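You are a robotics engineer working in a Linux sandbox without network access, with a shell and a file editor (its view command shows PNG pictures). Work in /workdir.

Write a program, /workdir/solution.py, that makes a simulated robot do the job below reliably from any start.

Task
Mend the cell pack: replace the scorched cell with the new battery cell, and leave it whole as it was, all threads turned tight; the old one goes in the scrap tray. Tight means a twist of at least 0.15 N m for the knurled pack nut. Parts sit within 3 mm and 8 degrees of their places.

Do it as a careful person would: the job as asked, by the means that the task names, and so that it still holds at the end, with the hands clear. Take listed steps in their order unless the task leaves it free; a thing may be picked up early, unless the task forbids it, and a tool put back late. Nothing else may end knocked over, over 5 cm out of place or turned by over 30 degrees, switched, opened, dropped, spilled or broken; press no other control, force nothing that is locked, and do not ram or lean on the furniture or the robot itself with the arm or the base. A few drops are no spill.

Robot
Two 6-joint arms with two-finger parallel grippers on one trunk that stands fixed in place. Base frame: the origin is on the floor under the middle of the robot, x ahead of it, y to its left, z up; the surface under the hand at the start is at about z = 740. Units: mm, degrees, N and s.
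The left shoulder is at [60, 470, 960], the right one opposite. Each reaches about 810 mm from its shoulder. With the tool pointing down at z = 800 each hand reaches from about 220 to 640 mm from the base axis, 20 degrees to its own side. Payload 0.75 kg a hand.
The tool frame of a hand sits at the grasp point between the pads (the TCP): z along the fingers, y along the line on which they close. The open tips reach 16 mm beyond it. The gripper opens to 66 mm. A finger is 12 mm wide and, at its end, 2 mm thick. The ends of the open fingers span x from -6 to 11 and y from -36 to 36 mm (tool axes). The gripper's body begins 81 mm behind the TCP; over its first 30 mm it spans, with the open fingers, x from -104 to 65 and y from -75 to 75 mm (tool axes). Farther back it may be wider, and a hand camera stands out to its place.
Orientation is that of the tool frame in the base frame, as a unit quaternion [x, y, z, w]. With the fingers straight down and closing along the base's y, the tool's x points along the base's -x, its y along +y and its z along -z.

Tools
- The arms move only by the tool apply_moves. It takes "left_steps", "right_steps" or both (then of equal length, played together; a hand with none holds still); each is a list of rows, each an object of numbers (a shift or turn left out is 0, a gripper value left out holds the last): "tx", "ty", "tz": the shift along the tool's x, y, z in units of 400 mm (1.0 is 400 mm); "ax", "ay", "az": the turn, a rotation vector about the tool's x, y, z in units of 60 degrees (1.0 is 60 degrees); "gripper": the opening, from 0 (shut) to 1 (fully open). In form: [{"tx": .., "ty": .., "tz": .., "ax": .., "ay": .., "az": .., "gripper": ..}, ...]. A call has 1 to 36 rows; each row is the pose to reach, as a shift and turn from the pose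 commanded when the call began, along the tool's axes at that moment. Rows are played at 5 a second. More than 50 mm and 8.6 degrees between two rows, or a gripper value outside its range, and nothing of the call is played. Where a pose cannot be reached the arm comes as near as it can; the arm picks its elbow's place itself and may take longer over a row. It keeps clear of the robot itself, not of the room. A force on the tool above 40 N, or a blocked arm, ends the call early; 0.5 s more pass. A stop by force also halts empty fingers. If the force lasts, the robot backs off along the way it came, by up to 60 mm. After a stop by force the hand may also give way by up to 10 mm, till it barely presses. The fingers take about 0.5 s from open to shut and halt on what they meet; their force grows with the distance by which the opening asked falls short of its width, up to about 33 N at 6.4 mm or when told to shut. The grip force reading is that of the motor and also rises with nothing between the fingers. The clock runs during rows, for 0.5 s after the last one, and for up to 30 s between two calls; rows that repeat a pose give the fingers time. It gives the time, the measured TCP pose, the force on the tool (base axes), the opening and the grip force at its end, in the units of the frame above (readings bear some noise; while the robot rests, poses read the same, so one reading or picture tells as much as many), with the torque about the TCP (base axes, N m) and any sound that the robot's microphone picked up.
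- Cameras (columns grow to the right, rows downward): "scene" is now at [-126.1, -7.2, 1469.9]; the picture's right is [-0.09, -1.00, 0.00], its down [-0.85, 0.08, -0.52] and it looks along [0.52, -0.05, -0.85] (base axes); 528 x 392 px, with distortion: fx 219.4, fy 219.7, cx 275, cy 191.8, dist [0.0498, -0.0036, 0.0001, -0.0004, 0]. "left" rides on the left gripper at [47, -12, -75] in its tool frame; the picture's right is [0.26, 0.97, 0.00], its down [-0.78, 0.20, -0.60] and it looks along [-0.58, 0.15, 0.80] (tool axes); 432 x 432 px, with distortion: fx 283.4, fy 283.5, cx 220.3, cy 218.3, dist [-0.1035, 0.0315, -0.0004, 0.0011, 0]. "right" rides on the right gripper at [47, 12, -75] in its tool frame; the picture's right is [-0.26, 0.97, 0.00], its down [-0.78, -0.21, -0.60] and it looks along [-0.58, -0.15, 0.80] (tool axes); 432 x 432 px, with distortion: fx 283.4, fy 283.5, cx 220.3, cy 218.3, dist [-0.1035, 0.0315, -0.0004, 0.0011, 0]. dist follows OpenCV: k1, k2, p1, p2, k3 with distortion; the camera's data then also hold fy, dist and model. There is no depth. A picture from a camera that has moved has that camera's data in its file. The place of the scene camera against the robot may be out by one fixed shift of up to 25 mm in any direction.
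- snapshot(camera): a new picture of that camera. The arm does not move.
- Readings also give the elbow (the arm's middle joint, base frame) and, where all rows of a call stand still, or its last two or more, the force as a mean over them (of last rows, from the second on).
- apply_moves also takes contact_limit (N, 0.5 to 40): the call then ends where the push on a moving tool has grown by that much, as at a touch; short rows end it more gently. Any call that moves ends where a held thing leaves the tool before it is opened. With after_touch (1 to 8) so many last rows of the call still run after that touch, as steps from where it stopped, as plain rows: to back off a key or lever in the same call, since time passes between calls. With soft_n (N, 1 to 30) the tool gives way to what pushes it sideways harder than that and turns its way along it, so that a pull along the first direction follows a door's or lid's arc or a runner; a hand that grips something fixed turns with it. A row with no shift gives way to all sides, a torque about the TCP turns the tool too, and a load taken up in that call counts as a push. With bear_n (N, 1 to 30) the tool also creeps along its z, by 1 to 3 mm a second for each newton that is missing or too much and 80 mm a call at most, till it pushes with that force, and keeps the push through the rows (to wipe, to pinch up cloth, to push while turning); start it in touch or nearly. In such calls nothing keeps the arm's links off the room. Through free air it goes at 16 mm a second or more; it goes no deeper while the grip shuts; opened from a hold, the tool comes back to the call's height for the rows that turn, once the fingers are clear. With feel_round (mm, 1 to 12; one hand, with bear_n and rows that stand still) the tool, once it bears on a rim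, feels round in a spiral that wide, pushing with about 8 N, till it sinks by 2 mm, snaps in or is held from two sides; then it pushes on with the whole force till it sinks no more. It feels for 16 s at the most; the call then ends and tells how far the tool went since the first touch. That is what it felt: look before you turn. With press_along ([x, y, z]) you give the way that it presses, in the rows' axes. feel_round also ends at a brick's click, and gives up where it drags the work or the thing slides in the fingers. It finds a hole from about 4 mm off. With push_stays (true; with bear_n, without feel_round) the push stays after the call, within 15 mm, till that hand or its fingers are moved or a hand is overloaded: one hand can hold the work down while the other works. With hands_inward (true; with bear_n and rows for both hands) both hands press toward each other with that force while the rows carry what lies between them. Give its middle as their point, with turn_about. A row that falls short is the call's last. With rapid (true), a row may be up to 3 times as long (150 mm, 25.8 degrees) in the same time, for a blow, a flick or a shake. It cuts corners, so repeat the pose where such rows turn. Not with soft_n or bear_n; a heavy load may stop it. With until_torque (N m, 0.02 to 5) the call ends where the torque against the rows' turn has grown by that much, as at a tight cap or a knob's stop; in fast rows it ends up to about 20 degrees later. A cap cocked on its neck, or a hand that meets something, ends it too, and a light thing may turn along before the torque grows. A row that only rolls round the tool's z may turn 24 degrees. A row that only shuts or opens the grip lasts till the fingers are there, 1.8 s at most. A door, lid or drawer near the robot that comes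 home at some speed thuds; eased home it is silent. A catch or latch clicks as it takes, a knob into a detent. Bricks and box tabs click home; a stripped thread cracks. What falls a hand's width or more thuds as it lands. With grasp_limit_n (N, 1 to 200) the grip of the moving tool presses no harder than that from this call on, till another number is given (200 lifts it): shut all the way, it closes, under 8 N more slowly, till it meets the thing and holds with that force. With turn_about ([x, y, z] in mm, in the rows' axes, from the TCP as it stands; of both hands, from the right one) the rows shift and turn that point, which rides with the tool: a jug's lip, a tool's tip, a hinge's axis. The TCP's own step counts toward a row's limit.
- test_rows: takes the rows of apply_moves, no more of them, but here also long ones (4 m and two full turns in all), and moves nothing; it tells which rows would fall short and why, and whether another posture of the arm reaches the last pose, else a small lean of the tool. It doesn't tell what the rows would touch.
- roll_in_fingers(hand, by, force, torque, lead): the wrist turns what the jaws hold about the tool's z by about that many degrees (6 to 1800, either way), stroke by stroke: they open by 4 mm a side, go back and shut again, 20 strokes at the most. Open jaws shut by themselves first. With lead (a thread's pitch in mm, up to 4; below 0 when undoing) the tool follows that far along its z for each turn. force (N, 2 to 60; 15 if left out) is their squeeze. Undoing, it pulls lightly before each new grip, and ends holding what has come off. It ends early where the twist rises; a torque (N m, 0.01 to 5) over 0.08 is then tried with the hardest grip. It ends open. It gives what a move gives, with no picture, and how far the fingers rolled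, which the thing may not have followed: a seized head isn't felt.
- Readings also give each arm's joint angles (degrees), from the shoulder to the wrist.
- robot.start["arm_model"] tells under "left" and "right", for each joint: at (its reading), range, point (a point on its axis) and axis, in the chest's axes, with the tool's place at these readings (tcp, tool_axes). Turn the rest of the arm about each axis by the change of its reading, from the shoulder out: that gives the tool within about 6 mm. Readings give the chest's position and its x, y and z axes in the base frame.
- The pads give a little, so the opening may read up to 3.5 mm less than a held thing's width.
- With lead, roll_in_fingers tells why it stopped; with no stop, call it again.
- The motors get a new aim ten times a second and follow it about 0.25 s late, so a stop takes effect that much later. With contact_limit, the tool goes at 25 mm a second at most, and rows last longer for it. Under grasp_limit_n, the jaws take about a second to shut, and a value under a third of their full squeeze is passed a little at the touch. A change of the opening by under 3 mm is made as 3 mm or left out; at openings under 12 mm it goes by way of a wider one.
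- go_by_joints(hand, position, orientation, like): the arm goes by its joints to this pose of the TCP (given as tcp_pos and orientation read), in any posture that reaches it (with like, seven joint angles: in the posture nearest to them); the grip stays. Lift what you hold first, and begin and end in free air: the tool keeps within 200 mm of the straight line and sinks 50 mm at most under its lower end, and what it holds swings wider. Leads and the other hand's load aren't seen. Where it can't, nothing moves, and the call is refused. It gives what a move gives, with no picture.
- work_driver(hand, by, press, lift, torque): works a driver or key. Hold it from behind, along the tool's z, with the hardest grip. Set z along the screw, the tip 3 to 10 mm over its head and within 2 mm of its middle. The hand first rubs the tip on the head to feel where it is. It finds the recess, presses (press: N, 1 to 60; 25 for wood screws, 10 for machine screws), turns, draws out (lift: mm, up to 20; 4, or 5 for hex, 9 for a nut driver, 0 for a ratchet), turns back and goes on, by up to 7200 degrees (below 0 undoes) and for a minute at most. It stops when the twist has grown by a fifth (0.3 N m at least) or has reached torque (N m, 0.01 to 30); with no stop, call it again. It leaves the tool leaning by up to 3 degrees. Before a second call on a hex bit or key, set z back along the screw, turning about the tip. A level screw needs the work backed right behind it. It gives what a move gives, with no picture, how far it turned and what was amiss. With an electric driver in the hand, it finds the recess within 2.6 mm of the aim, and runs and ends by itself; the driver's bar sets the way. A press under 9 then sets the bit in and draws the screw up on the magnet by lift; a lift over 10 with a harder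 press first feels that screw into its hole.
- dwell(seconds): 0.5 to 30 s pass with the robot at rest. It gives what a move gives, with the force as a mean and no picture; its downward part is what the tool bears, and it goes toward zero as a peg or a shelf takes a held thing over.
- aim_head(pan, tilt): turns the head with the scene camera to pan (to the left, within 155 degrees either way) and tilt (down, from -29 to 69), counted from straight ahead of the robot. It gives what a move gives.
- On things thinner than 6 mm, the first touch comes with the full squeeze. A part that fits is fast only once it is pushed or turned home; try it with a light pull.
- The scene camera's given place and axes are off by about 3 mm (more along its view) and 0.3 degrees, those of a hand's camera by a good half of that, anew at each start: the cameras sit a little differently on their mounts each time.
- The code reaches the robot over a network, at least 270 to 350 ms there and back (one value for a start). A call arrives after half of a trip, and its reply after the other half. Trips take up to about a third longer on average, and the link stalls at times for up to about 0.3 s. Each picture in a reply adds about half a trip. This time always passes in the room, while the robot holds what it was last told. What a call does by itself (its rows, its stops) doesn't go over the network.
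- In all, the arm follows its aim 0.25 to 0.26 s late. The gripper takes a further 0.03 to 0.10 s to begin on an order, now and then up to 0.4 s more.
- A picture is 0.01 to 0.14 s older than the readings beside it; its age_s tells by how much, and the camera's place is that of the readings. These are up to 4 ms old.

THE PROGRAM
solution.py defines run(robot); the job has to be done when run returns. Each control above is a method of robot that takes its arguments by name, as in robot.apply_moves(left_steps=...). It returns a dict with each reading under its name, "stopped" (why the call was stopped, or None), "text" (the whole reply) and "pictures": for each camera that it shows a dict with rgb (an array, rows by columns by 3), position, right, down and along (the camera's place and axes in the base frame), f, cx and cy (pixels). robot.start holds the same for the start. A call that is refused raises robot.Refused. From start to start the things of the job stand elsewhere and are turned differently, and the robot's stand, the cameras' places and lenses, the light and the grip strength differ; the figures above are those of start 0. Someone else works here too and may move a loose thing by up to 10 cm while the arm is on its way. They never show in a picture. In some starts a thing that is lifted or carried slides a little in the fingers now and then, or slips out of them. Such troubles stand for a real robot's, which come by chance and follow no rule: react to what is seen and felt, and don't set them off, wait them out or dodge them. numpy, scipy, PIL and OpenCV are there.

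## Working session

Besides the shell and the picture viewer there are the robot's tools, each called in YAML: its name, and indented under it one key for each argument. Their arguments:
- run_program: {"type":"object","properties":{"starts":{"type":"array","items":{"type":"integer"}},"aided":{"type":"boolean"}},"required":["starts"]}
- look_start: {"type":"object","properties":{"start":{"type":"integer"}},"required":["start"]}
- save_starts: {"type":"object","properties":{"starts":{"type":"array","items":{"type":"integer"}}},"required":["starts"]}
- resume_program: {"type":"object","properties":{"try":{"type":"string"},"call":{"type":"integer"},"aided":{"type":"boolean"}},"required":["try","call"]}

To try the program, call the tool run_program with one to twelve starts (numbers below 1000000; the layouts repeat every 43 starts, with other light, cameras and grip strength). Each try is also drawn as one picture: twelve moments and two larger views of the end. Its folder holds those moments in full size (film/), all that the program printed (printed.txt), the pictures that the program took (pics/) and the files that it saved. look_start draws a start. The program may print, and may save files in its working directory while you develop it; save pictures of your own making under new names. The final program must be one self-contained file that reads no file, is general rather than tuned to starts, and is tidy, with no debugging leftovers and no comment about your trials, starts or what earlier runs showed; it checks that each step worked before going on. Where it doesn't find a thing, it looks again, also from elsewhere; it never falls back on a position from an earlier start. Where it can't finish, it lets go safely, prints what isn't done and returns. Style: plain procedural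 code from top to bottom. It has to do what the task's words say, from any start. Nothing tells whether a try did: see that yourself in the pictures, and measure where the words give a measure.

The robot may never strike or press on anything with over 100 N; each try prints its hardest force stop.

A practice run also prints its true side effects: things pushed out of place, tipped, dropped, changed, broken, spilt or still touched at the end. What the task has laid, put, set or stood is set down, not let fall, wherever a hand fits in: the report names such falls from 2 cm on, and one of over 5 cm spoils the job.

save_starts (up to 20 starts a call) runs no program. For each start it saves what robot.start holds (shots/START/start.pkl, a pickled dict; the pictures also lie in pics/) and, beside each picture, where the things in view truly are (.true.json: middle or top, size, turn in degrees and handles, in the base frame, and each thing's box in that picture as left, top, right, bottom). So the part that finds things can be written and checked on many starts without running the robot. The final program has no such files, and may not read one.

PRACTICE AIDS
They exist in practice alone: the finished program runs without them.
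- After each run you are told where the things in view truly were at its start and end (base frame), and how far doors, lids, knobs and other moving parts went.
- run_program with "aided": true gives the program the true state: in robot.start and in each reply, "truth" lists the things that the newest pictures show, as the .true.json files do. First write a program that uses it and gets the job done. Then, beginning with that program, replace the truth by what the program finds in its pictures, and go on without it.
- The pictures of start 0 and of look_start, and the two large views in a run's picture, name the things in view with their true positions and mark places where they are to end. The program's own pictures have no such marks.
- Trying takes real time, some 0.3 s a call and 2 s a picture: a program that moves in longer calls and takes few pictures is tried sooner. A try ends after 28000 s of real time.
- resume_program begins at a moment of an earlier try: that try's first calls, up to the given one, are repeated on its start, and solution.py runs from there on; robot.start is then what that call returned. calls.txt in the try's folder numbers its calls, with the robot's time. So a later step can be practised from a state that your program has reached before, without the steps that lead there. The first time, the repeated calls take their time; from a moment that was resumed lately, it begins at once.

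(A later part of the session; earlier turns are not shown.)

```bash
cd /workdir && cat src/i_task.py
```

```text
# ---------------------------------------------------------------- holding the pack

def above_pack(pack, limit=REACH - 8):
    """The hands that can work on the pack from straight above, the nearer first."""
    xy = pack[:2, 3]
    return sorted((hand for hand in HANDS if reaches(hand, upright(xy, TABLE_Z + 130, outward(hand, xy)), limit=limit)),
                  key=lambda hand: norm(xy - shoulder(hand)[:2]))


def side_grasp(pack, way, back=0.0, up=0.0, tilt=78.0):
    """The holding hand, pointing along a heading, on two flats of the top or on its way there."""
    middle = carry(pack, [0, 0, GRIPS["pack"]["height"]])
    return upright(middle[:2] - (5 + back) * toward(way), middle[2] + up, way, tilt) @ shift(-3, 0, -TIP)


def stroke_range(hand, pack, way):
    """The widest run of facings through which a hand can turn the nut while the other holds the pack."""
    boxes, points = hand_boxes(GRIPS["nut"]["opening"]), obstacles("pack", "nut", "old", "new")
    nut, best, streak = pack @ shift(z=NUT_Z), [0], []
    for facing in outward(hand, pack[:3, 3]) + np.arange(-160, 161, 10):
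        free = abs(wrap(facing - way)) < 125 and room([grasp_on("nut", nut, facing)], boxes, points) > 15
        streak = streak + [facing] if free else []
        best = max(best, streak, key=len)
    half = min((best[-1] - best[0]) / 2, 80)
    return np.mean(best) - half, np.mean(best) + half


def plan_hold(pack, limit, least=0):
    """The best way for one hand to hold the pack from the side while the other turns the nut."""
    plans, boxes = [], hand_boxes(FULL_OPEN)
    for worker in above_pack(pack, limit):
        holder = other_than(worker)
        for way in heading(pack[:3, 0]) + np.arange(30, 390, 60):
            poses = [side_grasp(pack, way), side_grasp(pack, way, 25, 14), side_grasp(pack, way, 50, 70)]
            if not all(reaches(holder, pose, True) for pose in poses):
                continue
            wrists = np.array([posture(holder, pose)[3:5] for pose in poses])
            free = room(poses, boxes, obstacles("pack", "nut", "old", "new"))
            if abs(wrists[:, 1]).max() > 100 or free < least:
                continue
            first, last = stroke_range(worker, pack, way)
            in_way = [name for name in ("new", "old", "nut") if name in PLACES
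                      and room(poses, boxes, carry(PLACES[name], OUTLINES[name])) < 18]
            cost = (2 * max(0, 15 - free) + 8 * len(in_way) + (160 - last + first) / 5
                    + max(0, norm(pack[:2, 3] - shoulder(worker)[:2]) - 520) / 12)
            if last - first >= 60:
                plans.append(dict(cost=cost, worker=worker, holder=holder, way=way, stroke=(first, last),
                                  in_way=in_way, pack=pack))
    return min(plans, key=lambda plan: plan["cost"], default=None)


def shift_pack(place):
    """Move the whole pack, and keep count of how far the hands have moved it."""
    hand = bring("pack", [place])
    STATE["shifted"] += pose_error(place, ARMS[hand]["taken from"])
    must_see(hand, "pack")


def arrange_pack():
    """Where the hands can't both get at the whole pack, shift it a little."""
    pack, best, lowest_cost = PLACES["pack"], PLACES["pack"], np.inf
    shifts = [(0, 0), (0, 12), (18, 0), (18, 12), (32, 0), (32, 18), (50, 20), (70, 0), (70, 40), (110, 30)]
    for radius, angle in shifts:
        for offset, spin in product(np.unique(ring(radius, 0, 8 if radius < 40 else 16), axis=0), {angle, -angle}):
            place = shift(*offset) @ pack @ turn(z=spin)
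            gap = norm(obstacles("pack")[:, :2] - place[:2, 3], axis=1).min()
            plan = plan_hold(place, REACH - 8 - 4 * (radius > 0)) if gap > 50 or radius == 0 else None
            cost = plan["cost"] + 6 * (radius + angle > 0) + (radius + angle) / 6 if plan else np.inf
            if cost < lowest_cost:
                best, lowest_cost = place, cost
        if lowest_cost < 18 + radius:
            break
    trace("ARRANGE", pose_error(best, pack))
    if norm(pose_error(best, pack)) > 1:
        shift_pack(best)


def put_pack_back():
    """Undo a large shift of the pack."""
    x, y, *_, angle = STATE["shifted"]
    if np.hypot(x, y) > 42 or abs(angle) > 24:
        locate("pack")
        shift_pack(shift(-x, -y) @ PLACES["pack"] @ turn(z=-angle))


def prepare_hold():
    """Plan the hold, and clear loose things out of the holding hand's way."""
    locate("pack")
    if {"nut", "old"} <= FITTED:
        arrange_pack()
    plan = plan_hold(PLACES["pack"], REACH - 8) or plan_hold(PLACES["pack"], REACH + 2, -8)
    require(plan, "the hands can't both get at the pack")
    trace("PLAN", plan["cost"], plan["worker"], plan["way"], *plan["stroke"], plan["in_way"])
    STATE["reserved"] = hand_points(side_grasp(PLACES["pack"], plan["way"]))
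    for name in plan["in_way"]:
        stage(name, plan["worker"])
    return plan


def hold_pack(plan):
    """Take the top by two flats from the side, and press the pack lightly onto the mat."""
    hand, planned = plan["holder"], plan["pack"]
    for each in HANDS:
        go_home(each)
    grip(hand, FULL_OPEN)
    swing(hand, side_grasp(planned, plan["way"], 50, 70))
    STATE["holder"] = hand
    move(hand, side_grasp(planned, plan["way"], 50, 30, 62))
    require(sight(hand, "pack") and norm(pose_error(PLACES["pack"], planned)) < 15, "the pack is not where it was")
    trace("SIDE", pose_error(PLACES["pack"], planned), joints(hand))
    settle(hand, side_grasp(PLACES["pack"], plan["way"], 25, 14), 2, 4)
    settle(hand, side_grasp(PLACES["pack"], plan["way"]), 1, 2)
    require(abs(grip(hand, 0) + 1.5 - GRIPS["pack"]["width"]) < 3, "the holding hand missed the pack's top")
    for _ in range(8):
        play(hand, [shift(z=-3) @ ARMS[hand]["aim"]])
        trace("press", lack(hand, side_grasp(PLACES["pack"], plan["way"])), reading(hand, "wrist_force"))
        if pushing(hand) > TOUCH - 1:
            break


def release_pack():
    hand = STATE["holder"]
    if hand:
        go_home(other_than(hand))
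        grip(hand, FULL_OPEN)
        back_off(hand, 20)
        move(hand, shift(*-25 * toward(facing_of(tool(hand))), TABLE_Z + 155 - tool(hand)[2, 3]) @ tool(hand))
        swing(hand, home(hand))
        STATE["holder"] = None


# ---------------------------------------------------------------- the nut

PITCH = 0.8
THREAD = 6.0        # turns from where the nut meets the top to the rod's tip
TIGHT = 0.15
WRIST_FRICTION = 0.04


def regrip_nut(hand, facing):
    """Open, roll the wrist back, and take the nut again on the rod's axis."""
    grip(hand, GRIPS["nut"]["opening"])
    roll(hand, wrap(facing_of(tool(hand)) - facing), 23)
    picture = look(hand)
    seen, share, _ = fit(picture, model_of("pack"), inv(picture["pose"]) @ PLACES["pack"], picture["hiding"],
                         (5, 5, 3, 1, 1, 3), (10, 6, 4, 3, 3), shift(z=NUT_Z))
    require(share > 0.45, "the pack has shifted in the holding hand")
    PLACES["pack"] = picture["pose"] @ seen
    trace("regrip", share, PLACES["pack"][:3, 3], lean_of(PLACES["pack"]), heading(PLACES["pack"][:3, 0]))
    rise = np.clip(PITCH * STATE["turns"], -0.5, 4.5)
    settle(hand, grasp_on("nut", PLACES["pack"] @ shift(z=NUT_Z + rise - 1), facing), 0.8, 1.5)
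    require(abs(grip(hand, 0) + 1.2 - GRIPS["nut"]["width"]) < 2.5, "the fingers missed the nut")


def nut_lifts(hand):
    """Pull lightly on the nut; tell whether it came away, and ease off again if it didn't."""
    aim = ARMS[hand]["aim"]

    def height():
        return tool(hand)[2, 3] - tool(STATE["holder"])[2, 3]

    start = height()
    withdraw(hand, 7)
    for _ in range(10):
        trace("pull", height() - start, reading(hand, "wrist_force"), tool(STATE["holder"])[2, 3])
        if height() - start > 5:
            return True
        if pushing(hand) < -TOUCH - 1:
            break
        play(hand, [shift(z=3.5) @ ARMS[hand]["aim"]])
    play(hand, [aim, aim])
    return False


def twist(hand):
    """The torque with which the hand tightens, less the friction of its wrist."""
    return reading(hand, "moment")[2] - WRIST_FRICTION


def reach_for_nut(hand, facing):
    travel(hand, grasp_on("nut", PLACES["pack"] @ shift(z=NUT_Z + 45), facing), GRIPS["nut"]["opening"])
    must_see(hand, "pack")
    settle(hand, grasp_on("nut", PLACES["pack"] @ shift(z=NUT_Z + 24), facing), 1.5)
    approach(hand, grasp_on("nut", PLACES["pack"] @ shift(z=NUT_Z + 1), facing), 1.5)


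def unscrew(hand, first, last):
    """Undo the nut stroke by stroke until it lifts off, and stand it on the mat."""
    while STATE["turns"] < 16:
        regrip_nut(hand, first)
        roll(hand, first - last)
        trace("UNDO", STATE["turns"], twist(hand), pushing(hand), reading(hand, "width"))
        held = inv(tool(hand)) @ PLACES["pack"] @ shift(z=ROD_Z - 1.5)
        STATE["turns"] += (last - first) / 360
        if STATE["turns"] > THREAD - 2 and nut_lifts(hand):
            ARMS[hand].update(load="nut", held=shift(y=-held[1, 3]) @ held)
            FITTED.discard("nut")
            back_off(hand, 8)
            move(hand, within_reach(hand, shift(z=20) @ tool(hand)))
            park(hand)
            return
    raise Setback("the nut doesn't come off")


def take_off_nut():
    if "nut" in FITTED:
        plan = prepare_hold()
        hold_pack(plan)
        reach_for_nut(plan["worker"], plan["stroke"][0])
        unscrew(plan["worker"], *plan["stroke"])
        release_pack()


def strain(hand, target):
    """Turn on in short steps, by no more than the pads may slip; tell whether the nut bore a twist."""
    for _ in range(8):
        play(hand, [ARMS[hand]["aim"] @ turn(z=5)] * 4)
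        trace("strain", twist(hand), twist(STATE["holder"]), reading(hand, "width"))
        if twist(hand) >= target:
            return True
    return False


def screw_down(hand, first, last):
    """Run the nut down stroke by stroke, and tighten it twice over; give the twist that it bore last."""
    margins, goes, stiff = [1.5, 1.8, 1.7, 1.5, 1.3, 1.2, 1.1], 0, False
    while STATE["turns"] > -THREAD and goes < len(margins):
        regrip_nut(hand, last)
        if not stiff:
            stiff = roll(hand, last - first, 12, until_torque=TIGHT)["stopped"] or twist(hand) > 1.3 * TIGHT
        elif STATE["turns"] > 2:
            stiff = strain(hand, 1.5 * TIGHT)
            if stiff:
                unscrew(hand, first, last)
                raise Setback("the nut jammed on its way down")
        elif strain(hand, margins[goes] * TIGHT) and goes:
            return twist(hand)
        else:
            goes += 1
        STATE["turns"] -= abs(wrap(last - facing_of(tool(hand)))) / 360
        trace("SCREW", STATE["turns"], goes, twist(hand), twist(STATE["holder"]), pushing(hand), reading(hand, "width"))
    raise Setback("the nut is not tight")


def put_on_nut():
    plan = prepare_hold()
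    hand, (first, last) = plan["worker"], plan["stroke"]
    if "nut" not in FITTED:
        have_ready("nut", [hand], any_grasp, hand_points(side_grasp(plan["pack"], plan["way"]), FULL_OPEN + 12))
    hold_pack(plan)
    if "nut" in FITTED:
        reach_for_nut(hand, last)
    else:
        fetch("nut", [hand], any_grasp, [0])
        start_nut(hand, last, last - first)
    print(f"the nut bears a twist of {screw_down(hand, first, last):.2f} N m")
    clear_hands()


def start_nut(hand, facing, span):
    """Set the nut on the rod's tip and turn it until the thread holds it."""
    for miss in MISSES:
        seat = aim_at_pack(hand, shift(z=ROD_Z), facing, [(0, 38)])
        goal = seat @ shift(*miss)
        settle(hand, shift(z=16) @ goal, 1.5, depth=ARMS[hand]["held"][2, 3])
        approach(hand, shift(z=3) @ goal, 0.6, ARMS[hand]["held"][2, 3])
        lower(hand, goal[2, 3])
        roll(hand, span, 12, until_torque=0.17)
        trace("START", lack(hand, goal), pushing(hand), twist(hand))
        if not nut_lifts(hand):
            FITTED.add("nut")
            STATE["turns"] = THREAD - span / 360
            return
    raise Setback("the nut doesn't catch the thread")


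# ---------------------------------------------------------------- the top and the cells

MISSES = [(0, 0), (0, 0), (1.8, 0), (-1.8, 0), (0, 1.8), (0, -1.8), (3.5, 0), (-3.5, 0)]   # aims, try by try


def seated(pack, seat, held, facing=None):
    """The tool's pose with a held part in its seat; a round part may be turned to suit a facing."""
    pose = pack @ seat @ inv(held)
    return pose if facing is None else pack @ seat @ turn(z=facing - facing_of(pose)) @ inv(held)


def aim_at_pack(hand, seat, facing, standoffs):
    """Look at the pack and the load from a standoff (aside, above); give the tool's pose with the load in its seat."""
    for _ in range(3):
        planned = PLACES["pack"]
        goal = seated(planned, seat, ARMS[hand]["held"], facing)
        travel(hand, freest(hand, [goal @ shift(aside, 0, -above) for aside, above in standoffs]))
        must_see(hand, "pack")
        require(abs(pose_error(PLACES["pack"], planned)[5]) < 25, "the pack has been turned")
        goal = seated(PLACES["pack"], seat, ARMS[hand]["held"], facing)
        require(reaches(hand, goal), "the pack is out of the hand's reach")
        require(lean_of(goal) > 170, f"{TITLES[ARMS[hand]['load']]} has pivoted in the fingers")
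        if norm(pose_error(PLACES["pack"], planned)) < 8:
            return goal
    raise Setback("the pack doesn't stay in place")


def insert(hand, seat, facing, standoffs, entry):
    """Lower the load into its seat, whose mouth is entry above it; where it sticks, lift it and aim again."""
    arm = ARMS[hand]
    name = arm["load"]
    for miss in MISSES:
        aim_at_pack(hand, seat, facing, standoffs)
        goal = aim_at_pack(hand, seat, facing, [(0, entry + 18)]) @ shift(*miss)
        depth = arm["held"][2, 3]
        settle(hand, shift(z=entry + 15) @ goal, 1.5, 4, depth)
        approach(hand, shift(z=entry + 2.5) @ goal, 0.8, depth)
        left = lower(hand, goal[2, 3], 3.5)
        trace("INSERT", name, miss, left, lack(hand, goal, depth))
        if left < 3.5:
            FITTED.add(name)
            let_go(hand)
            return
        back_off(hand, entry + 4 - left, depth)
    raise Setback(f"{TITLES[name]} doesn't go into its place")


def have_ready(name, hands, suits=any_grasp, avoid=DECK):
    """See to it that one of some hands can take a loose thing from straight above."""
    locate(name)
    if not stands(PLACES[name]):
        stand_up(name)
    if not plan_grasp(name, hands, suits, [0], avoid)[0]:
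        stage(name, hands[0])


def cell_facing(hand):
    """The facing from which the fingers fit beside the scorched cell's place, with its cup in view."""
    radial = outward(hand, PLACES["pack"][:3, 3])
    return radial + np.clip(wrap(heading(PLACES["pack"][:3, 0]) + 180 - radial), -160, 160)


def working_hands():
    locate("pack")
    hands = above_pack(PLACES["pack"]) or above_pack(PLACES["pack"], REACH + 4)
    require(hands, "no hand reaches the pack from above")
    return hands


def take_off_top():
    if "top" not in FITTED:
        return
    hand = working_hands()[0]
    facings = heading(PLACES["pack"][:3, 0]) + np.arange(30, 390, 60)
    planned = PLACES["pack"]
    grasp = roomiest(hand, [grasp_on("pack", planned, f) for f in facings], hand_boxes(FULL_OPEN), obstacles("pack"))
    require(grasp is not None, "no hand can get at the pack's top")
    make_way(hand)
    travel(hand, grasp @ shift(z=-55), FULL_OPEN)
    must_see(hand, "pack")
    require(norm(pose_error(PLACES["pack"], planned)) < 15, "the pack is not where it was")
    STATE["top's heading"] = heading(PLACES["pack"][:3, 0])
    take(hand, "top", PLACES["pack"] @ shift(z=TOP_Z), PLACES["pack"] @ inv(planned) @ grasp, ROD_Z - TOP_Z)
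    move(hand, within_reach(hand, shift(z=20) @ tool(hand)))
    park(hand)


def tray_places():
    """Places on the tray's floor, out of the holding hand's way and the middle first."""
    points = sorted(grid(range(-40, 41, 20), [-24, 0, 24], [4]), key=norm)
    places = [PLACES["tray"] @ shift(*point) for point in points]
    return [p for p in places if norm(STATE["reserved"] - carry(p, [0, 0, CELL_H]), axis=1).min() > 50]


def inspect_pack(hand):
    """Look at the pack from above and note which parts are in it.

    The frame of the open pack is turned so that its first cup is the one without a sound cell.
    """
    require(view(hand, carry(PLACES["pack"], [0, 0, TOP_Z]), 75), "no hand can get a view of the pack")
    picture = look(hand)
    if "top" in STATE["fallen"] and ground_is(picture, GREEN, carry(PLACES["pack"], [0, 0, TOP_Z + 15]), 22) > 0.3:
        FITTED.add("top")
    if not sight(hand, "pack", picture):
        picture = must_see(hand, "pack")
    pack = PLACES["pack"]
    if "top" in FITTED:
        seen = {"nut": ground_is(picture, GREY, carry(pack, [0, 0, ROD_Z + 10]), 10) > 0.6}
        trace("nut seen", ground_is(picture, GREY, carry(pack, [0, 0, ROD_Z + 10]), 10))
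    else:
        sound = [white_end(picture, pack @ shift(*cup, FLOOR_Z)) for cup in CUPS]
        require(sum(sound) >= 2, "the pack lacks a sound cell")
        pack = PLACES["pack"] = pack @ turn(z=120 * np.argmin(sound))
        dark = ground_is(picture, GREY, carry(pack, [*CUPS[0], FLOOR_Z + CELL_H - 1.5]), 7)
        trace("old seen", dark)
        seen = {"new": all(sound), "old": dark > 0.75 and not all(sound)}
    for name, there in seen.items():
        if there:
            FITTED.add(name)
            PLACES.pop(name, None)
        elif name in FITTED:
            FITTED.discard(name)
            STATE["fallen"].add(name)
    STATE["fallen"] -= FITTED


def take_out_old():
    if "old" not in FITTED:
        return
    have_ready("new", working_hands())
    hand = min(working_hands(), key=lambda hand: norm(PLACES["tray"][:3, 3] - shoulder(hand)))
    inspect_pack(hand)
    require("old" in FITTED, "the scorched cell is not in the pack")
    planned, seat = PLACES["pack"], shift(*CUPS[0], FLOOR_Z)
    travel(hand, grasp_on("old", planned @ seat, cell_facing(hand)) @ shift(z=-58), GRIPS["old"]["opening"])
    must_see(hand, "pack")
    require(norm(pose_error(PLACES["pack"], planned)) < 15, "the pack is not where it was")
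    cell = PLACES["pack"] @ seat
    take(hand, "old", cell, grasp_on("old", cell, cell_facing(hand)), RIM_Z - FLOOR_Z + 10)
    move(hand, within_reach(hand, freest(hand, [tool(hand) @ shift(x, 0, -15) for x in (35, 22, 10)])), step=15)
    if placing(hand, "old", ARMS[hand]["held"], tray_places()) is None:
        park(hand, shoulder(other_than(hand)))
    else:
        set_down(hand, tray_places(), RED)
        check_scrapped(hand)


def in_tray(name):
    return (abs(middle_of(name, inv(PLACES["tray"]) @ PLACES[name])[:2]) < [66, 51]).all()


def check_scrapped(hand):
    """See that the scorched cell is in the tray, or else that it has not toppled out of it."""
    if sight(hand, "old"):
        require(in_tray("old"), "the scorched cell is beside the tray")
    else:
        STATE["missed at"] = PLACES.pop("old")[:2, 3]
        go_home(hand)
        survey()
        beside = [place for place in strays() if norm(place - PLACES["tray"][:3, 3]) < 170]
        require(not beside, "the scorched cell has fallen out of the tray")
    STATE["scrapped"] = True


def put_in_new():
    if "new" in FITTED:
        return
    hands, seat = working_hands(), shift(*CUPS[0], FLOOR_Z)
    have_ready("new", hands)
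    hand = fetch("new", hands, any_grasp, [0])
    insert(hand, seat, cell_facing(hand), [(45, 45), (45, 80), (30, 45), (45, 110)], RIM_Z - FLOOR_Z)
    inspect_pack(hand)
    require("new" in FITTED, "the pack doesn't show three plus ends")


def top_gap(hand):
    """How far the top sits above its seat, at its highest corner."""
    picture = look(hand)
    seen = recognise(picture, "pack")
    require(seen is not None, "the pack's top is not to be made out")
    pose = picture["pose"] @ seen
    trace("GAP", pose[2, 3] - TABLE_Z, lean_of(pose))
    return pose[2, 3] - TABLE_Z + 30 * np.radians(lean_of(pose))


def put_on_top():
    hands = working_hands()
    if "top" not in FITTED:
        seat = shift(z=TOP_Z) @ turn(z=120 * round((STATE["top's heading"] - heading(PLACES["pack"][:3, 0])) / 120))
        boxes, points = hand_boxes(FULL_OPEN), obstacles("pack", "top")

        def seats(hand, held):
            return roomiest(hand, [seated(PLACES["pack"], seat, held)], boxes, points) is not None

        have_ready("top", hands, seats)
        hands = [fetch("top", hands, seats, [0])]
        insert(hands[0], seat, None, [(-35, 52), (-35, 80), (0, 60)], ROD_Z - TOP_Z)
    else:
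        inspect_pack(hands[0])
    if top_gap(hands[0]) > 4:
        take_off_top()
        raise Setback("the top didn't sit down on the cells")


def scrap_old():
    if STATE["scrapped"]:
        return
    examine("old")
    if not in_tray("old"):
        STATE["reserved"] = DECK
        hands, places = nearest_hands(PLACES["tray"][:3, 3]), tray_places()
        if not plan_grasp("old", hands, lambda hand, held: placing(hand, "old", held, places) is not None, TILTS)[0]:
            stage("old", hands[0])
        check_scrapped(bring("old", places, RED))


# ---------------------------------------------------------------- the job

def get_bearings():
    """Find the things with the scene camera, and calibrate both arms on the pack."""
    for hand in HANDS:
        go_home(hand)
    PLACES.pop("pack", None)
    survey()
    for pan in (0, 35, -35):
        if not {"pack", "tray"} <= set(PLACES):
            call("aim_head", pan=pan, tilt=58)
            survey()
    require({"pack", "tray"} <= set(PLACES), "the pack or the tray is not to be seen")
    scene_pack = PLACES["pack"]
    for hand in HANDS:
        calibrate_arm(hand)
    stayed = [spot for spot in spots(overview(), "pack") if norm(spot[:2, 3] - scene_pack[:2, 3]) < 6]
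    require(stayed, "the pack was moved during the calibration")
    join_frames(scene_pack)
    survey()


def clear_hands():
    """Set down what is held, let go of the pack, and bring both hands home."""
    for hand in HANDS:
        if hand != STATE["holder"] and norm(lack(hand, home(hand))) > 40:
            if ARMS[hand]["load"] in FITTED or not ARMS[hand]["load"]:
                grip(hand, max(reading(hand, "width") + 12, 33))
            back_off(hand, 25)
            if ARMS[hand]["load"]:
                park(hand)
            go_home(hand)
            swing(hand, home(hand))
    release_pack()


def begin(robot):
    start = robot.start
    for store in (STATE, PLACES, FITTED):
        store.clear()
    FITTED.update(("old", "top", "nut"))
    STATE.update({"robot": robot, "reply": start, "chest": shift(*start["chest position"]), "holder": None,
                  "scene shift": np.zeros(2), "reserved": DECK, "blocked": [], "scrapped": False, "turns": 0,
                  "shifted": np.zeros(6), "fallen": set(), "missed at": np.array([350.0, 0.0])})
    for hand in HANDS:
        ARMS[hand] = dict(model=start["arm_model"][hand], offsets=np.zeros(6), mount=MOUNTS[hand],
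                          bias=np.zeros(3), seen=None, load=None, held=None)
        ARMS[hand]["aim"] = read_pose(hand)
        calibrate_mount(hand, classify(start["pictures"][hand]))


STEPS = [(get_bearings, "find the things"), (take_off_nut, "take the nut off"), (take_off_top, "take the top off"),
         (take_out_old, "take the scorched cell out"), (put_in_new, "put the new cell in"),
         (put_on_top, "put the top back"), (put_on_nut, "screw the nut tight"),
         (scrap_old, "put the scorched cell in the scrap tray"), (put_pack_back, "put the pack back"),
         (clear_hands, "bring the hands clear")]


def take_stock():
    """After a setback, look over the table and into the pack, and find what has fallen."""
    survey()
    inspect_pack(working_hands()[0])
    if "old" in STATE["fallen"]:
        STATE["fallen"].discard("old")
        locate("old")
    for name in sorted(STATE["fallen"]):
        stand_up(name)


def persist(step, tries=7):
    """Do a step; after a setback, empty the hands, take stock and begin it again."""
    for attempt in range(tries):
        try:
            if attempt:
                clear_hands()
            if attempt and step not in (get_bearings, clear_hands):
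                take_stock()
            step()
            return True
        except (Setback, STATE["robot"].Refused, LookupError, ValueError) as trouble:
            print(trouble)
            trace("SETBACK", trouble)
    return False


def run(robot):
    begin(robot)
    for done, (step, _) in enumerate(STEPS):
        trace_step(done)
        if not persist(step):
            persist(clear_hands, 2)
            print("not done:", "; ".join(words for _, words in STEPS[done:]))
            return
    print("the pack is mended")
```

```bash
cd /workdir && cat src/h_handle.py src/e_move.py
```

```text
# ---------------------------------------------------------------- picking and placing

TILTS = (0, 15, 30, 45)     # how far the hand may lean to take a thing


def grasp_on(name, pose, facing, tilt=0.0):
    x, y, z = carry(pose, [0, 0, GRIPS[name]["height"]])
    z = max(z, TABLE_Z + 10.5) + abs(tilt) / 20
    return upright((x, y), z, facing, tilt) @ shift(-GRIPS[name]["aside"], 0, -TIP / 2)


def roomiest(hand, poses, boxes, points, least=6.0):
    """Of the poses that the hand can get to, the one with the most room and the least turn of the wrist."""
    best, most = None, -np.inf
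    for pose in poses:
        if lowest(pose, boxes)[2:9].min() > 2 and reaches(hand, pose):
            free = room([pose, pose @ shift(z=-25)], boxes, points)
            worth = min(free, 30) - abs(wrap(facing_of(pose) - outward(hand, pose[:3, 3]))) / 40
            worth -= abs(wrap(facing_of(pose) - facing_of(ARMS[hand]["aim"]))) / 30
            if free > least and worth > most:
                best, most = pose, worth
    return best


def placing(hand, name, held, places):
    """The tool's pose to put a held thing at the first of some places that allows it.

    The thing goes on its foot, or on its side where the hand can't lean that far.
    """
    boxes, points = hand_boxes(GRIPS[name]["opening"], name, held), obstacles(name)
    tilt, rest = heading([-held[2, 2], -held[0, 2]]), np.eye(4)
    if not -48 < tilt < GRIPS[name]["lean"]:
        short = tilt - np.clip(tilt - np.sign(tilt) * (70 if name == "top" else 90), -40, GRIPS[name]["lean"])
        rest = turn(*held[1, :3] * short)
        rest = shift(*-middle_of(name, rest)[:2], -underside(name, rest)) @ rest
    for place in places:
        turns = [0] if name == "pack" else range(0, 360, 20)
        pose = roomiest(hand, [place @ turn(z=a) @ rest @ inv(held) for a in turns], boxes, points)
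        if pose is not None:
            return pose
    return None


def free_places(name, hands, near):
    """Bare places on the mat that some hands reach from above, the nearest first.

    What stays there while the pack is held keeps out of the holding hand's way.
    """
    places = grid(range(240, 600, 20), range(-420, 421, 20), [TABLE_Z])
    for hand in hands:
        places = places[abs(norm(places[:, :2] - shoulder(hand)[:2], axis=1) - 430) < 135]
    taken = np.vstack([obstacles(*[arm["load"] for arm in ARMS.values()]), *STATE["blocked"]])
    gaps = cKDTree(taken[:, :2]).query(places[:, :2])[0]
    if "nut" in FITTED or name in ("nut", "old"):
        gaps = np.minimum(gaps, cKDTree(STATE["reserved"][:, :2]).query(places[:, :2])[0] - 20)
    order = np.argsort(norm(places[:, :2] - near[:2], axis=1) + 8 * np.maximum(70 - gaps, 0))
    bare = (p for p in places[order[gaps[order] > 40]] if ground_is(STATE["scene"], MAT, p, 45) > 0.8)
    return [shift(*p) for p in islice(bare, 25)]


def any_grasp(_hand, _held):
    return True


def plan_grasp(name, hands, suits, tilts, avoid=DECK):
    """A hand and a grasp on a loose thing that suit what is to follow, at the first tilt that has one.

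    A fallen cell may also be taken farther down than at its plus end.
    """
    pose, slides = PLACES[name], [0]
    facings = heading(pose[:3, 0]) + np.arange(30, 390, 60 if name in ("pack", "top") else 15)
    if 14 < lean_of(pose) < 166 and name != "top":
        facings, slides = heading(pose[:3, 2]) + np.array([0, 180]), [0] if name == "nut" else [0, 23, 42]
    boxes = hand_boxes(GRIPS[name]["opening"], gap=GRIPS[name]["width"])
    points = np.vstack([avoid, obstacles(name, "pack" if pose[2, 3] > TABLE_Z + TOP_Z else name)])
    for least, slide, tilt, hand in product([6, 0][:len(tilts)], slides, tilts, hands):
        grasps = [grasp_on(name, pose @ shift(z=-slide), facing, tilt) for facing in facings]
        for _ in range(len(grasps) if len(grasps) <= 6 else 1):
            grasp = roomiest(hand, grasps, boxes, points, least)
            if grasp is not None and suits(hand, inv(grasp) @ pose):
                return hand, grasp
            grasps = [g for g in grasps if g is not grasp]
    return None, None


def must_see(hand, name):
    """Note where a thing stands, looking again from farther back if it is not in view; give the picture."""
    for back in (0, 70):
        if back:
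            move(hand, within_reach(hand, tool(hand) @ shift(15, 0, -back)))
        picture = look(hand)
        if sight(hand, name, picture):
            return picture
    lose(name, PLACES[name], f"{TITLES[name]} is not where it was")


def take(hand, name, pose, grasp, lift):
    """Close the fingers on a thing that has just been seen, and lift it."""
    arm = ARMS[hand]
    settle(hand, grasp @ shift(z=-26), 1.5)
    require(approach(hand, grasp) < 4, f"the fingers met something beside {TITLES[name]}")
    width = grip(hand, 0)
    if abs(width + 1.5 - GRIPS[name]["width"]) > 3:
        lose(name, pose, f"the fingers missed {TITLES[name]}")
    held = inv(tool(hand)) @ pose
    pinched = carry(held, [0, 0, GRIPS[name]["height"]])
    arm["load"], arm["held"], arm["taken from"] = name, shift(y=-pinched[1]) @ held, pose
    trace("TAKE", hand, name, width, pinched)
    require(back_off(hand, lift, max(TIP, held[2, 3])), f"{TITLES[name]} doesn't lift")
    FITTED.discard(name)
    PLACES.pop(name, None)


def fetch(name, hands, suits, tilts=TILTS):
    """Pick up a loose thing, following it if it has been moved; give the hand that has it."""
    for tolerance in (12, 12, 18, 24):
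        locate(name)
        hand, grasp = plan_grasp(name, hands, suits, tilts)
        require(hand, f"no hand can get at {TITLES[name]}")
        planned = PLACES[name]
        make_way(hand)
        travel(hand, grasp @ shift(z=-50), GRIPS[name]["opening"])
        must_see(hand, name)
        before, now = middle_of(name, planned), middle_of(name, PLACES[name])
        axes = [pose[:3, 0 if name in ("pack", "top") else 2] for pose in (planned, PLACES[name])]
        if norm(now - before) + np.degrees(norm(axes[1] - axes[0])) < tolerance:
            spin = turn(z=np.degrees(np.cross(*axes)[2]))
            take(hand, name, PLACES[name], shift(*now) @ spin @ shift(*-before) @ grasp, 6)
            return hand
    raise Setback(f"{TITLES[name]} doesn't stay in place")


def let_go(hand):
    grip(hand, GRIPS[ARMS[hand]["load"]]["opening"])
    back_off(hand, 24)
    move(hand, within_reach(hand, tool(hand) @ shift(z=-22)))


def set_down(hand, places, ground=MAT):
    """Stand the load at one of some places, and open the fingers once the ground bears it."""
    arm = ARMS[hand]
    name = arm["load"]
    for _ in range(3):
        planned = placing(hand, name, arm["held"], places)
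        require(planned is not None, f"there is no place for {TITLES[name]}")
        place = planned @ arm["held"]
        travel(hand, shift(z=22 if ground == MAT else 55) @ planned)
        picture = look(hand)
        goal = place @ inv(arm["held"])
        if norm(pose_error(goal, planned)[3:]) < 8 and reaches(hand, goal, limit=REACH + 7):
            break
    else:
        raise Setback(f"{TITLES[name]} doesn't sit still in the fingers")
    if name != "pack" and ground_is(picture, ground, place[:3, 3], GRIPS[name]["width"] / 2 + 12) < 0.6:
        STATE["blocked"].append(place[:3, 3])
        raise Setback(f"the place for {TITLES[name]} has changed")
    settle(hand, shift(z=18) @ goal, 5, 8)
    require(lower(hand, goal[2, 3]) < 8, f"{TITLES[name]} met something on its way down")
    trace("DOWN", hand, name, pose_error(tool(hand) @ arm["held"], place))
    PLACES[name] = shift(*place[:3, 3]) @ bearing(name, place) if stands(place) else place
    let_go(hand)


def park(hand, near=None):
    """Stand the load on the mat near a place, or near where it is, and see that it stays."""
    name = ARMS[hand]["load"]
    set_down(hand, free_places(name, [hand], tool(hand)[:3, 3] if near is None else near))
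    must_see(hand, name)


def bring(name, places, ground=MAT):
    """Move a loose thing to one of some places; give the hand that did it."""
    hands = nearest_hands(places[0][:3, 3])
    hand = fetch(name, hands, lambda hand, held: placing(hand, name, held, places) is not None)
    set_down(hand, places, ground)
    return hand


def stage(name, hand):
    """Move a loose thing to where a hand can take it from above."""
    places = free_places(name, HANDS, PLACES[name][:3, 3])[:8] + free_places(name, [hand], PLACES[name][:3, 3])
    require(places, "the mat has no free place")
    must_see(bring(name, sorted(places, key=lambda p: norm(p[:3, 3] - PLACES[name][:3, 3]))), name)




# ---------------------------------------------------------------- fallen things

def find_plus_end():
    """Look at an end of the lying new cell to tell which way round it lies."""
    boxes = hand_boxes(FULL_OPEN)
    for hand in nearest_hands(PLACES["new"][:3, 3]):
        poses = [upright(carry(cell, [0, 0, CELL_H])[:2] - back * toward(facing), TABLE_Z + back + 20, facing)
                 for cell in (PLACES["new"], PLACES["new"] @ END_FOR_END) if cell[2, 2] > -0.2 for back in (50, 110)
                 for facing in heading(cell[:3, 2]) + np.array([150, 180, 210])]
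        pose = roomiest(hand, poses, boxes, obstacles())
        if pose is not None:
            make_way(hand)
            travel(hand, pose, FULL_OPEN)
            picture = must_see(hand, "new")
            along = picture["pose"][:3, 2]
            near = min(PLACES["new"], PLACES["new"] @ END_FOR_END, key=lambda cell: cell[:3, 2] @ along)
            PLACES["new"] = near if white_end(picture, near) else near @ END_FOR_END
            return
    raise Setback("the ends of the new cell can't be seen")


def stand_up(name):
    """Bring a thing that has fallen back onto its foot on the mat, by a quarter turn at a time."""
    for _ in range(5):
        examine(name)
        hands = nearest_hands(PLACES[name][:3, 3])
        lean, height = lean_of(PLACES[name]), PLACES[name][2, 3] - TABLE_Z
        trace("FALLEN", name, lean, PLACES[name][:3, 3])
        if stands(PLACES[name]) and height < 20:
            STATE["fallen"].discard(name)
            return
        if name == "new":
            find_plus_end()
        places = {hand: free_places(name, [hand], PLACES[name][:3, 3]) for hand in HANDS}

        def rights(hand, held):
            pose = placing(hand, name, held, places[hand])
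            return pose is not None and lean_of(pose @ held) < max(5, lean - (100 if name == "top" else 75))

        tilts = (0, 45, -30, -40, 50, -20)
        if plan_grasp(name, hands, rights, tilts)[0]:
            hand = fetch(name, hands, rights, tilts)
        else:
            hand = fetch(name, hands, any_grasp)
        set_down(hand, places[hand])
    raise Setback(f"{TITLES[name]} doesn't stand up")
# ---------------------------------------------------------------- moving

TOUCH = 7.0     # a push that exceeds the joints' friction


def call(name, **arguments):
    """Call the robot and keep its readings."""
    reply = getattr(STATE["robot"], name)(**arguments)
    if "left_tcp_pos" in reply:
        STATE["reply"] = reply
        for arm in ARMS.values():
            arm["seen"] = None
    return reply


def reading(hand, name):
    return STATE["reply"][hand + "_" + name]


def joints(hand):
    return np.array(reading(hand, "joint angles"))[JOINTS]


def read_pose(hand):
    """The tool's pose as the motors tell it; the camera's place tells it most finely."""
    arm = ARMS[hand]
    if arm["seen"] is not None:
        return arm["seen"]
    return frame(Rotation.from_quat(reading(hand, "orientation")).as_matrix(), reading(hand, "tcp_pos") + arm["bias"])


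def angles(hand):
    """The joint readings, as finely as they are known."""
    return inverse(hand, read_pose(hand), joints(hand))


def tool(hand):
    """The tool's true pose."""
    return forward(hand, angles(hand) + ARMS[hand]["offsets"])[0]


def lack(hand, goal, depth=TIP):
    """What a point on the tool's axis lacks to its goal: shifts and turns in the tool's axes."""
    error = inv(tool(hand) @ shift(z=depth)) @ goal @ shift(z=depth)
    return np.r_[error[:3, 3] @ error[:3, :3], turn_of(error)]


def pushing(hand):
    """The force with which the tool presses downward, friction included."""
    return reading(hand, "wrist_force")[2]


def play(hand, aims, opening=None, **options):
    """Command poses as the motors reckon them, keep track of the last, and notice a lost load."""
    arm = ARMS[hand]
    rows = []
    for aim in aims:
        step = inv(arm["aim"]) @ aim
        values = np.r_[step[:3, 3] / 400, turn_of(step) / 60]
        rows.append(dict(zip(("tx", "ty", "tz", "ax", "ay", "az"), map(float, values))))
        if opening is not None:
            rows[-1]["gripper"] = float(np.clip(opening / FULL_OPEN, 0, 1))
    reply = call("apply_moves", **{hand + "_steps": rows}, **options)
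    reply["arrived"] = not (reply["stopped"] or "out of reach" in reply["text"])
    pose, lead = read_pose(hand), np.zeros(6)
    if reply["arrived"]:
        lead = np.clip(pose_error(aims[-1], pose), [-12, -12, -22, -3, -3, -3], [12, 12, 32, 3, 3, 3])
        trace_if(abs(lead - pose_error(aims[-1], pose)).max() > 0, "clipped", hand, pose_error(aims[-1], pose))
    arm["aim"] = frame(turn(*lead[3:])[:3, :3] @ pose[:3, :3], pose[:3, 3] + lead[:3])
    if arm["load"] and reading(hand, "width") < 0.6 * GRIPS[arm["load"]]["width"]:
        name, arm["load"] = arm["load"], None
        FITTED.discard(name)
        STATE["fallen"].add(name)
        lose(name, pose, f"{TITLES[name]} slipped out of the fingers")
    return reply


def glide(hand, q, opening=None, step=30.0):
    """Command a straight line to the pose of joint angles q."""
    aims = [within_reach(hand, aim, REACH + 7) for aim in line(hand, ARMS[hand]["aim"], forward(hand, q)[0], step)]
    return all(play(hand, aims[max(k - 1, 0):k + 20], opening)["arrived"] for k in range(0, len(aims), 20))


def move(hand, goal, opening=None, step=30.0):
    """Go straight to a true pose, allowing for the friction in the shoulder."""
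    near = norm(lack(hand, goal)[3:]) < 45
    q = inverse(hand, goal, joints(hand) if near else None) - ARMS[hand]["offsets"]
    q[1] += np.interp(q[1] - joints(hand)[1], [-0.5, 0.5], [-0.9, -0.1])
    return glide(hand, q, opening, step)


def swing(hand, goal):
    """Go by the joints to a true pose; this lets the wrist bend the other way, and sets the command anew."""
    q = inverse(hand, goal) - ARMS[hand]["offsets"]
    aim = forward(hand, q)[0]
    reply = call("go_by_joints", hand=hand, position=aim[:3, 3].tolist(), like=np.insert(q, 2, 0.0).tolist(),
                 orientation=Rotation.from_matrix(aim[:3, :3]).as_quat().tolist())
    ARMS[hand]["aim"] = read_pose(hand) if reply["stopped"] else aim
    require(not reply["stopped"], f"the {hand} arm met something")


def steer(hand, goal, depth=TIP, advance=0.0):
    """Swivel the wrist to bring a point of the tool onto the goal's axis, and advance along it.

    The wrist makes the fine moves because the shoulder and the elbow stick and slip.
    """
    error = lack(hand, goal, depth)
    swivel = np.degrees(0.8 * np.array([-error[1], error[0]]) / (WRIST + depth))
    spin = error[5] * (abs(error[5]) > 0.4)
    aims = [shift(*goal[:3, 2] * advance * t) @ ARMS[hand]["aim"]
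            @ shift(z=-WRIST) @ turn(*swivel * t, spin * t) @ shift(z=WRIST)
            for t in fractions(max(abs(advance) / 4, abs(spin) / 6))]
    going = play(hand, aims)["arrived"]
    trace("steer", hand, lack(hand, goal, depth), reading(hand, "wrist_force"), turn_of(inv(read_pose(hand)) @ ARMS[hand]["aim"]))
    return going and norm(reading(hand, "wrist_force") * np.array([0.7, 0.7, 1])) < 16


def settle(hand, goal, near=1.0, along=3.0, depth=TIP):
    """Go to a true pose in free air and correct the soft joints' lag."""
    going = norm(lack(hand, goal)) < 12 or move(hand, goal)
    for _ in range(10):
        error, wrist = lack(hand, goal, depth), lack(hand, goal, -WRIST)
        if not going:
            break
        if norm(wrist[:2]) > 4 + near or abs(error[2]) > along + 3:
            q = angles(hand)
            change = inverse(hand, goal, q) - ARMS[hand]["offsets"] - q
            going = glide(hand, inverse(hand, ARMS[hand]["aim"], q) + change, step=8) and abs(pushing(hand)) < 14
            trace("shove", hand, lack(hand, goal, depth), reading(hand, "wrist_force"))
        elif norm(error[:2]) > near or abs(error[2]) > along or abs(error[5]) > 0.5 + near:
            going = steer(hand, goal, depth, error[2] * (abs(error[2]) > along))
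        else:
            break
    error = lack(hand, goal, depth)
    require(norm(error[:2]) < near + 2.5 and abs(error[2]) < along + 3, f"the {hand} hand can't get to its place")


def approach(hand, goal, near=0.8, depth=TIP):
    """Advance along the goal's axis to the goal or to a touch; give the distance that is left."""
    patience = 3
    for _ in range(20):
        error = lack(hand, goal, depth)
        patience -= error[2] < 1.2
        if patience < 0 or (error[2] < 1.2 and norm(error[:2]) < near) or pushing(hand) > TOUCH + 2:
            break
        if not steer(hand, goal, depth, np.interp(error[2], [1.1, 1.2, 6, 12, 40], [0, 1.5, 3.5, 5, 20])):
            break
    return lack(hand, goal, depth)[2]


def lower(hand, height, stride=8.0):
    """Go down until the tool presses, or well past a height; give how far above that it stopped."""
    for _ in range(25):
        left = tool(hand)[2, 3] - height
        trace("lower", hand, left, reading(hand, "wrist_force"))
        if pushing(hand) > TOUCH + 3 * (left > 3) or left < -8:
            break
        drop = np.clip(left / 2, 3, stride)
        play(hand, [shift(z=-drop * t) @ ARMS[hand]["aim"] for t in fractions(drop / 4)])
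    return tool(hand)[2, 3] - height


def withdraw(hand, distance):
    """Draw back along the tool's axis, after taking up the slack of shoulder and elbow."""
    aim = ARMS[hand]["aim"]
    start = inverse(hand, aim, joints(hand))
    end = inverse(hand, shift(*tool(hand)[:3, 2] * -distance) @ aim, start)
    slack = np.array([0, 0.7, 0.5, 0, 0, 0])
    slack = np.clip(end - start, -slack, slack)
    play(hand, [forward(hand, start + slack + (end - start) * t)[0] for t in (0, 0, 0.5, 1)])


def back_off(hand, distance, depth=TIP):
    """Go back along the tool's axis, keeping a point of the tool on its line."""
    start = tool(hand)
    withdraw(hand, 5)
    for _ in range(16):
        if lack(hand, start)[2] > distance or not steer(hand, start, depth, -6):
            break
    return lack(hand, start)[2] > distance


def roll(hand, angle, step=15.0, **options):
    """Turn the wrist about the tool's axis; a positive angle tightens."""
    return play(hand, [ARMS[hand]["aim"] @ turn(z=angle * t) for t in fractions(abs(angle) / step)], **options)


def grip(hand, opening):
    """Set the fingers, and give the width at which they come to rest."""
    if opening > 0:
        ARMS[hand]["load"] = None
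    play(hand, [ARMS[hand]["aim"]] * 3, opening)
    return reading(hand, "width")
```

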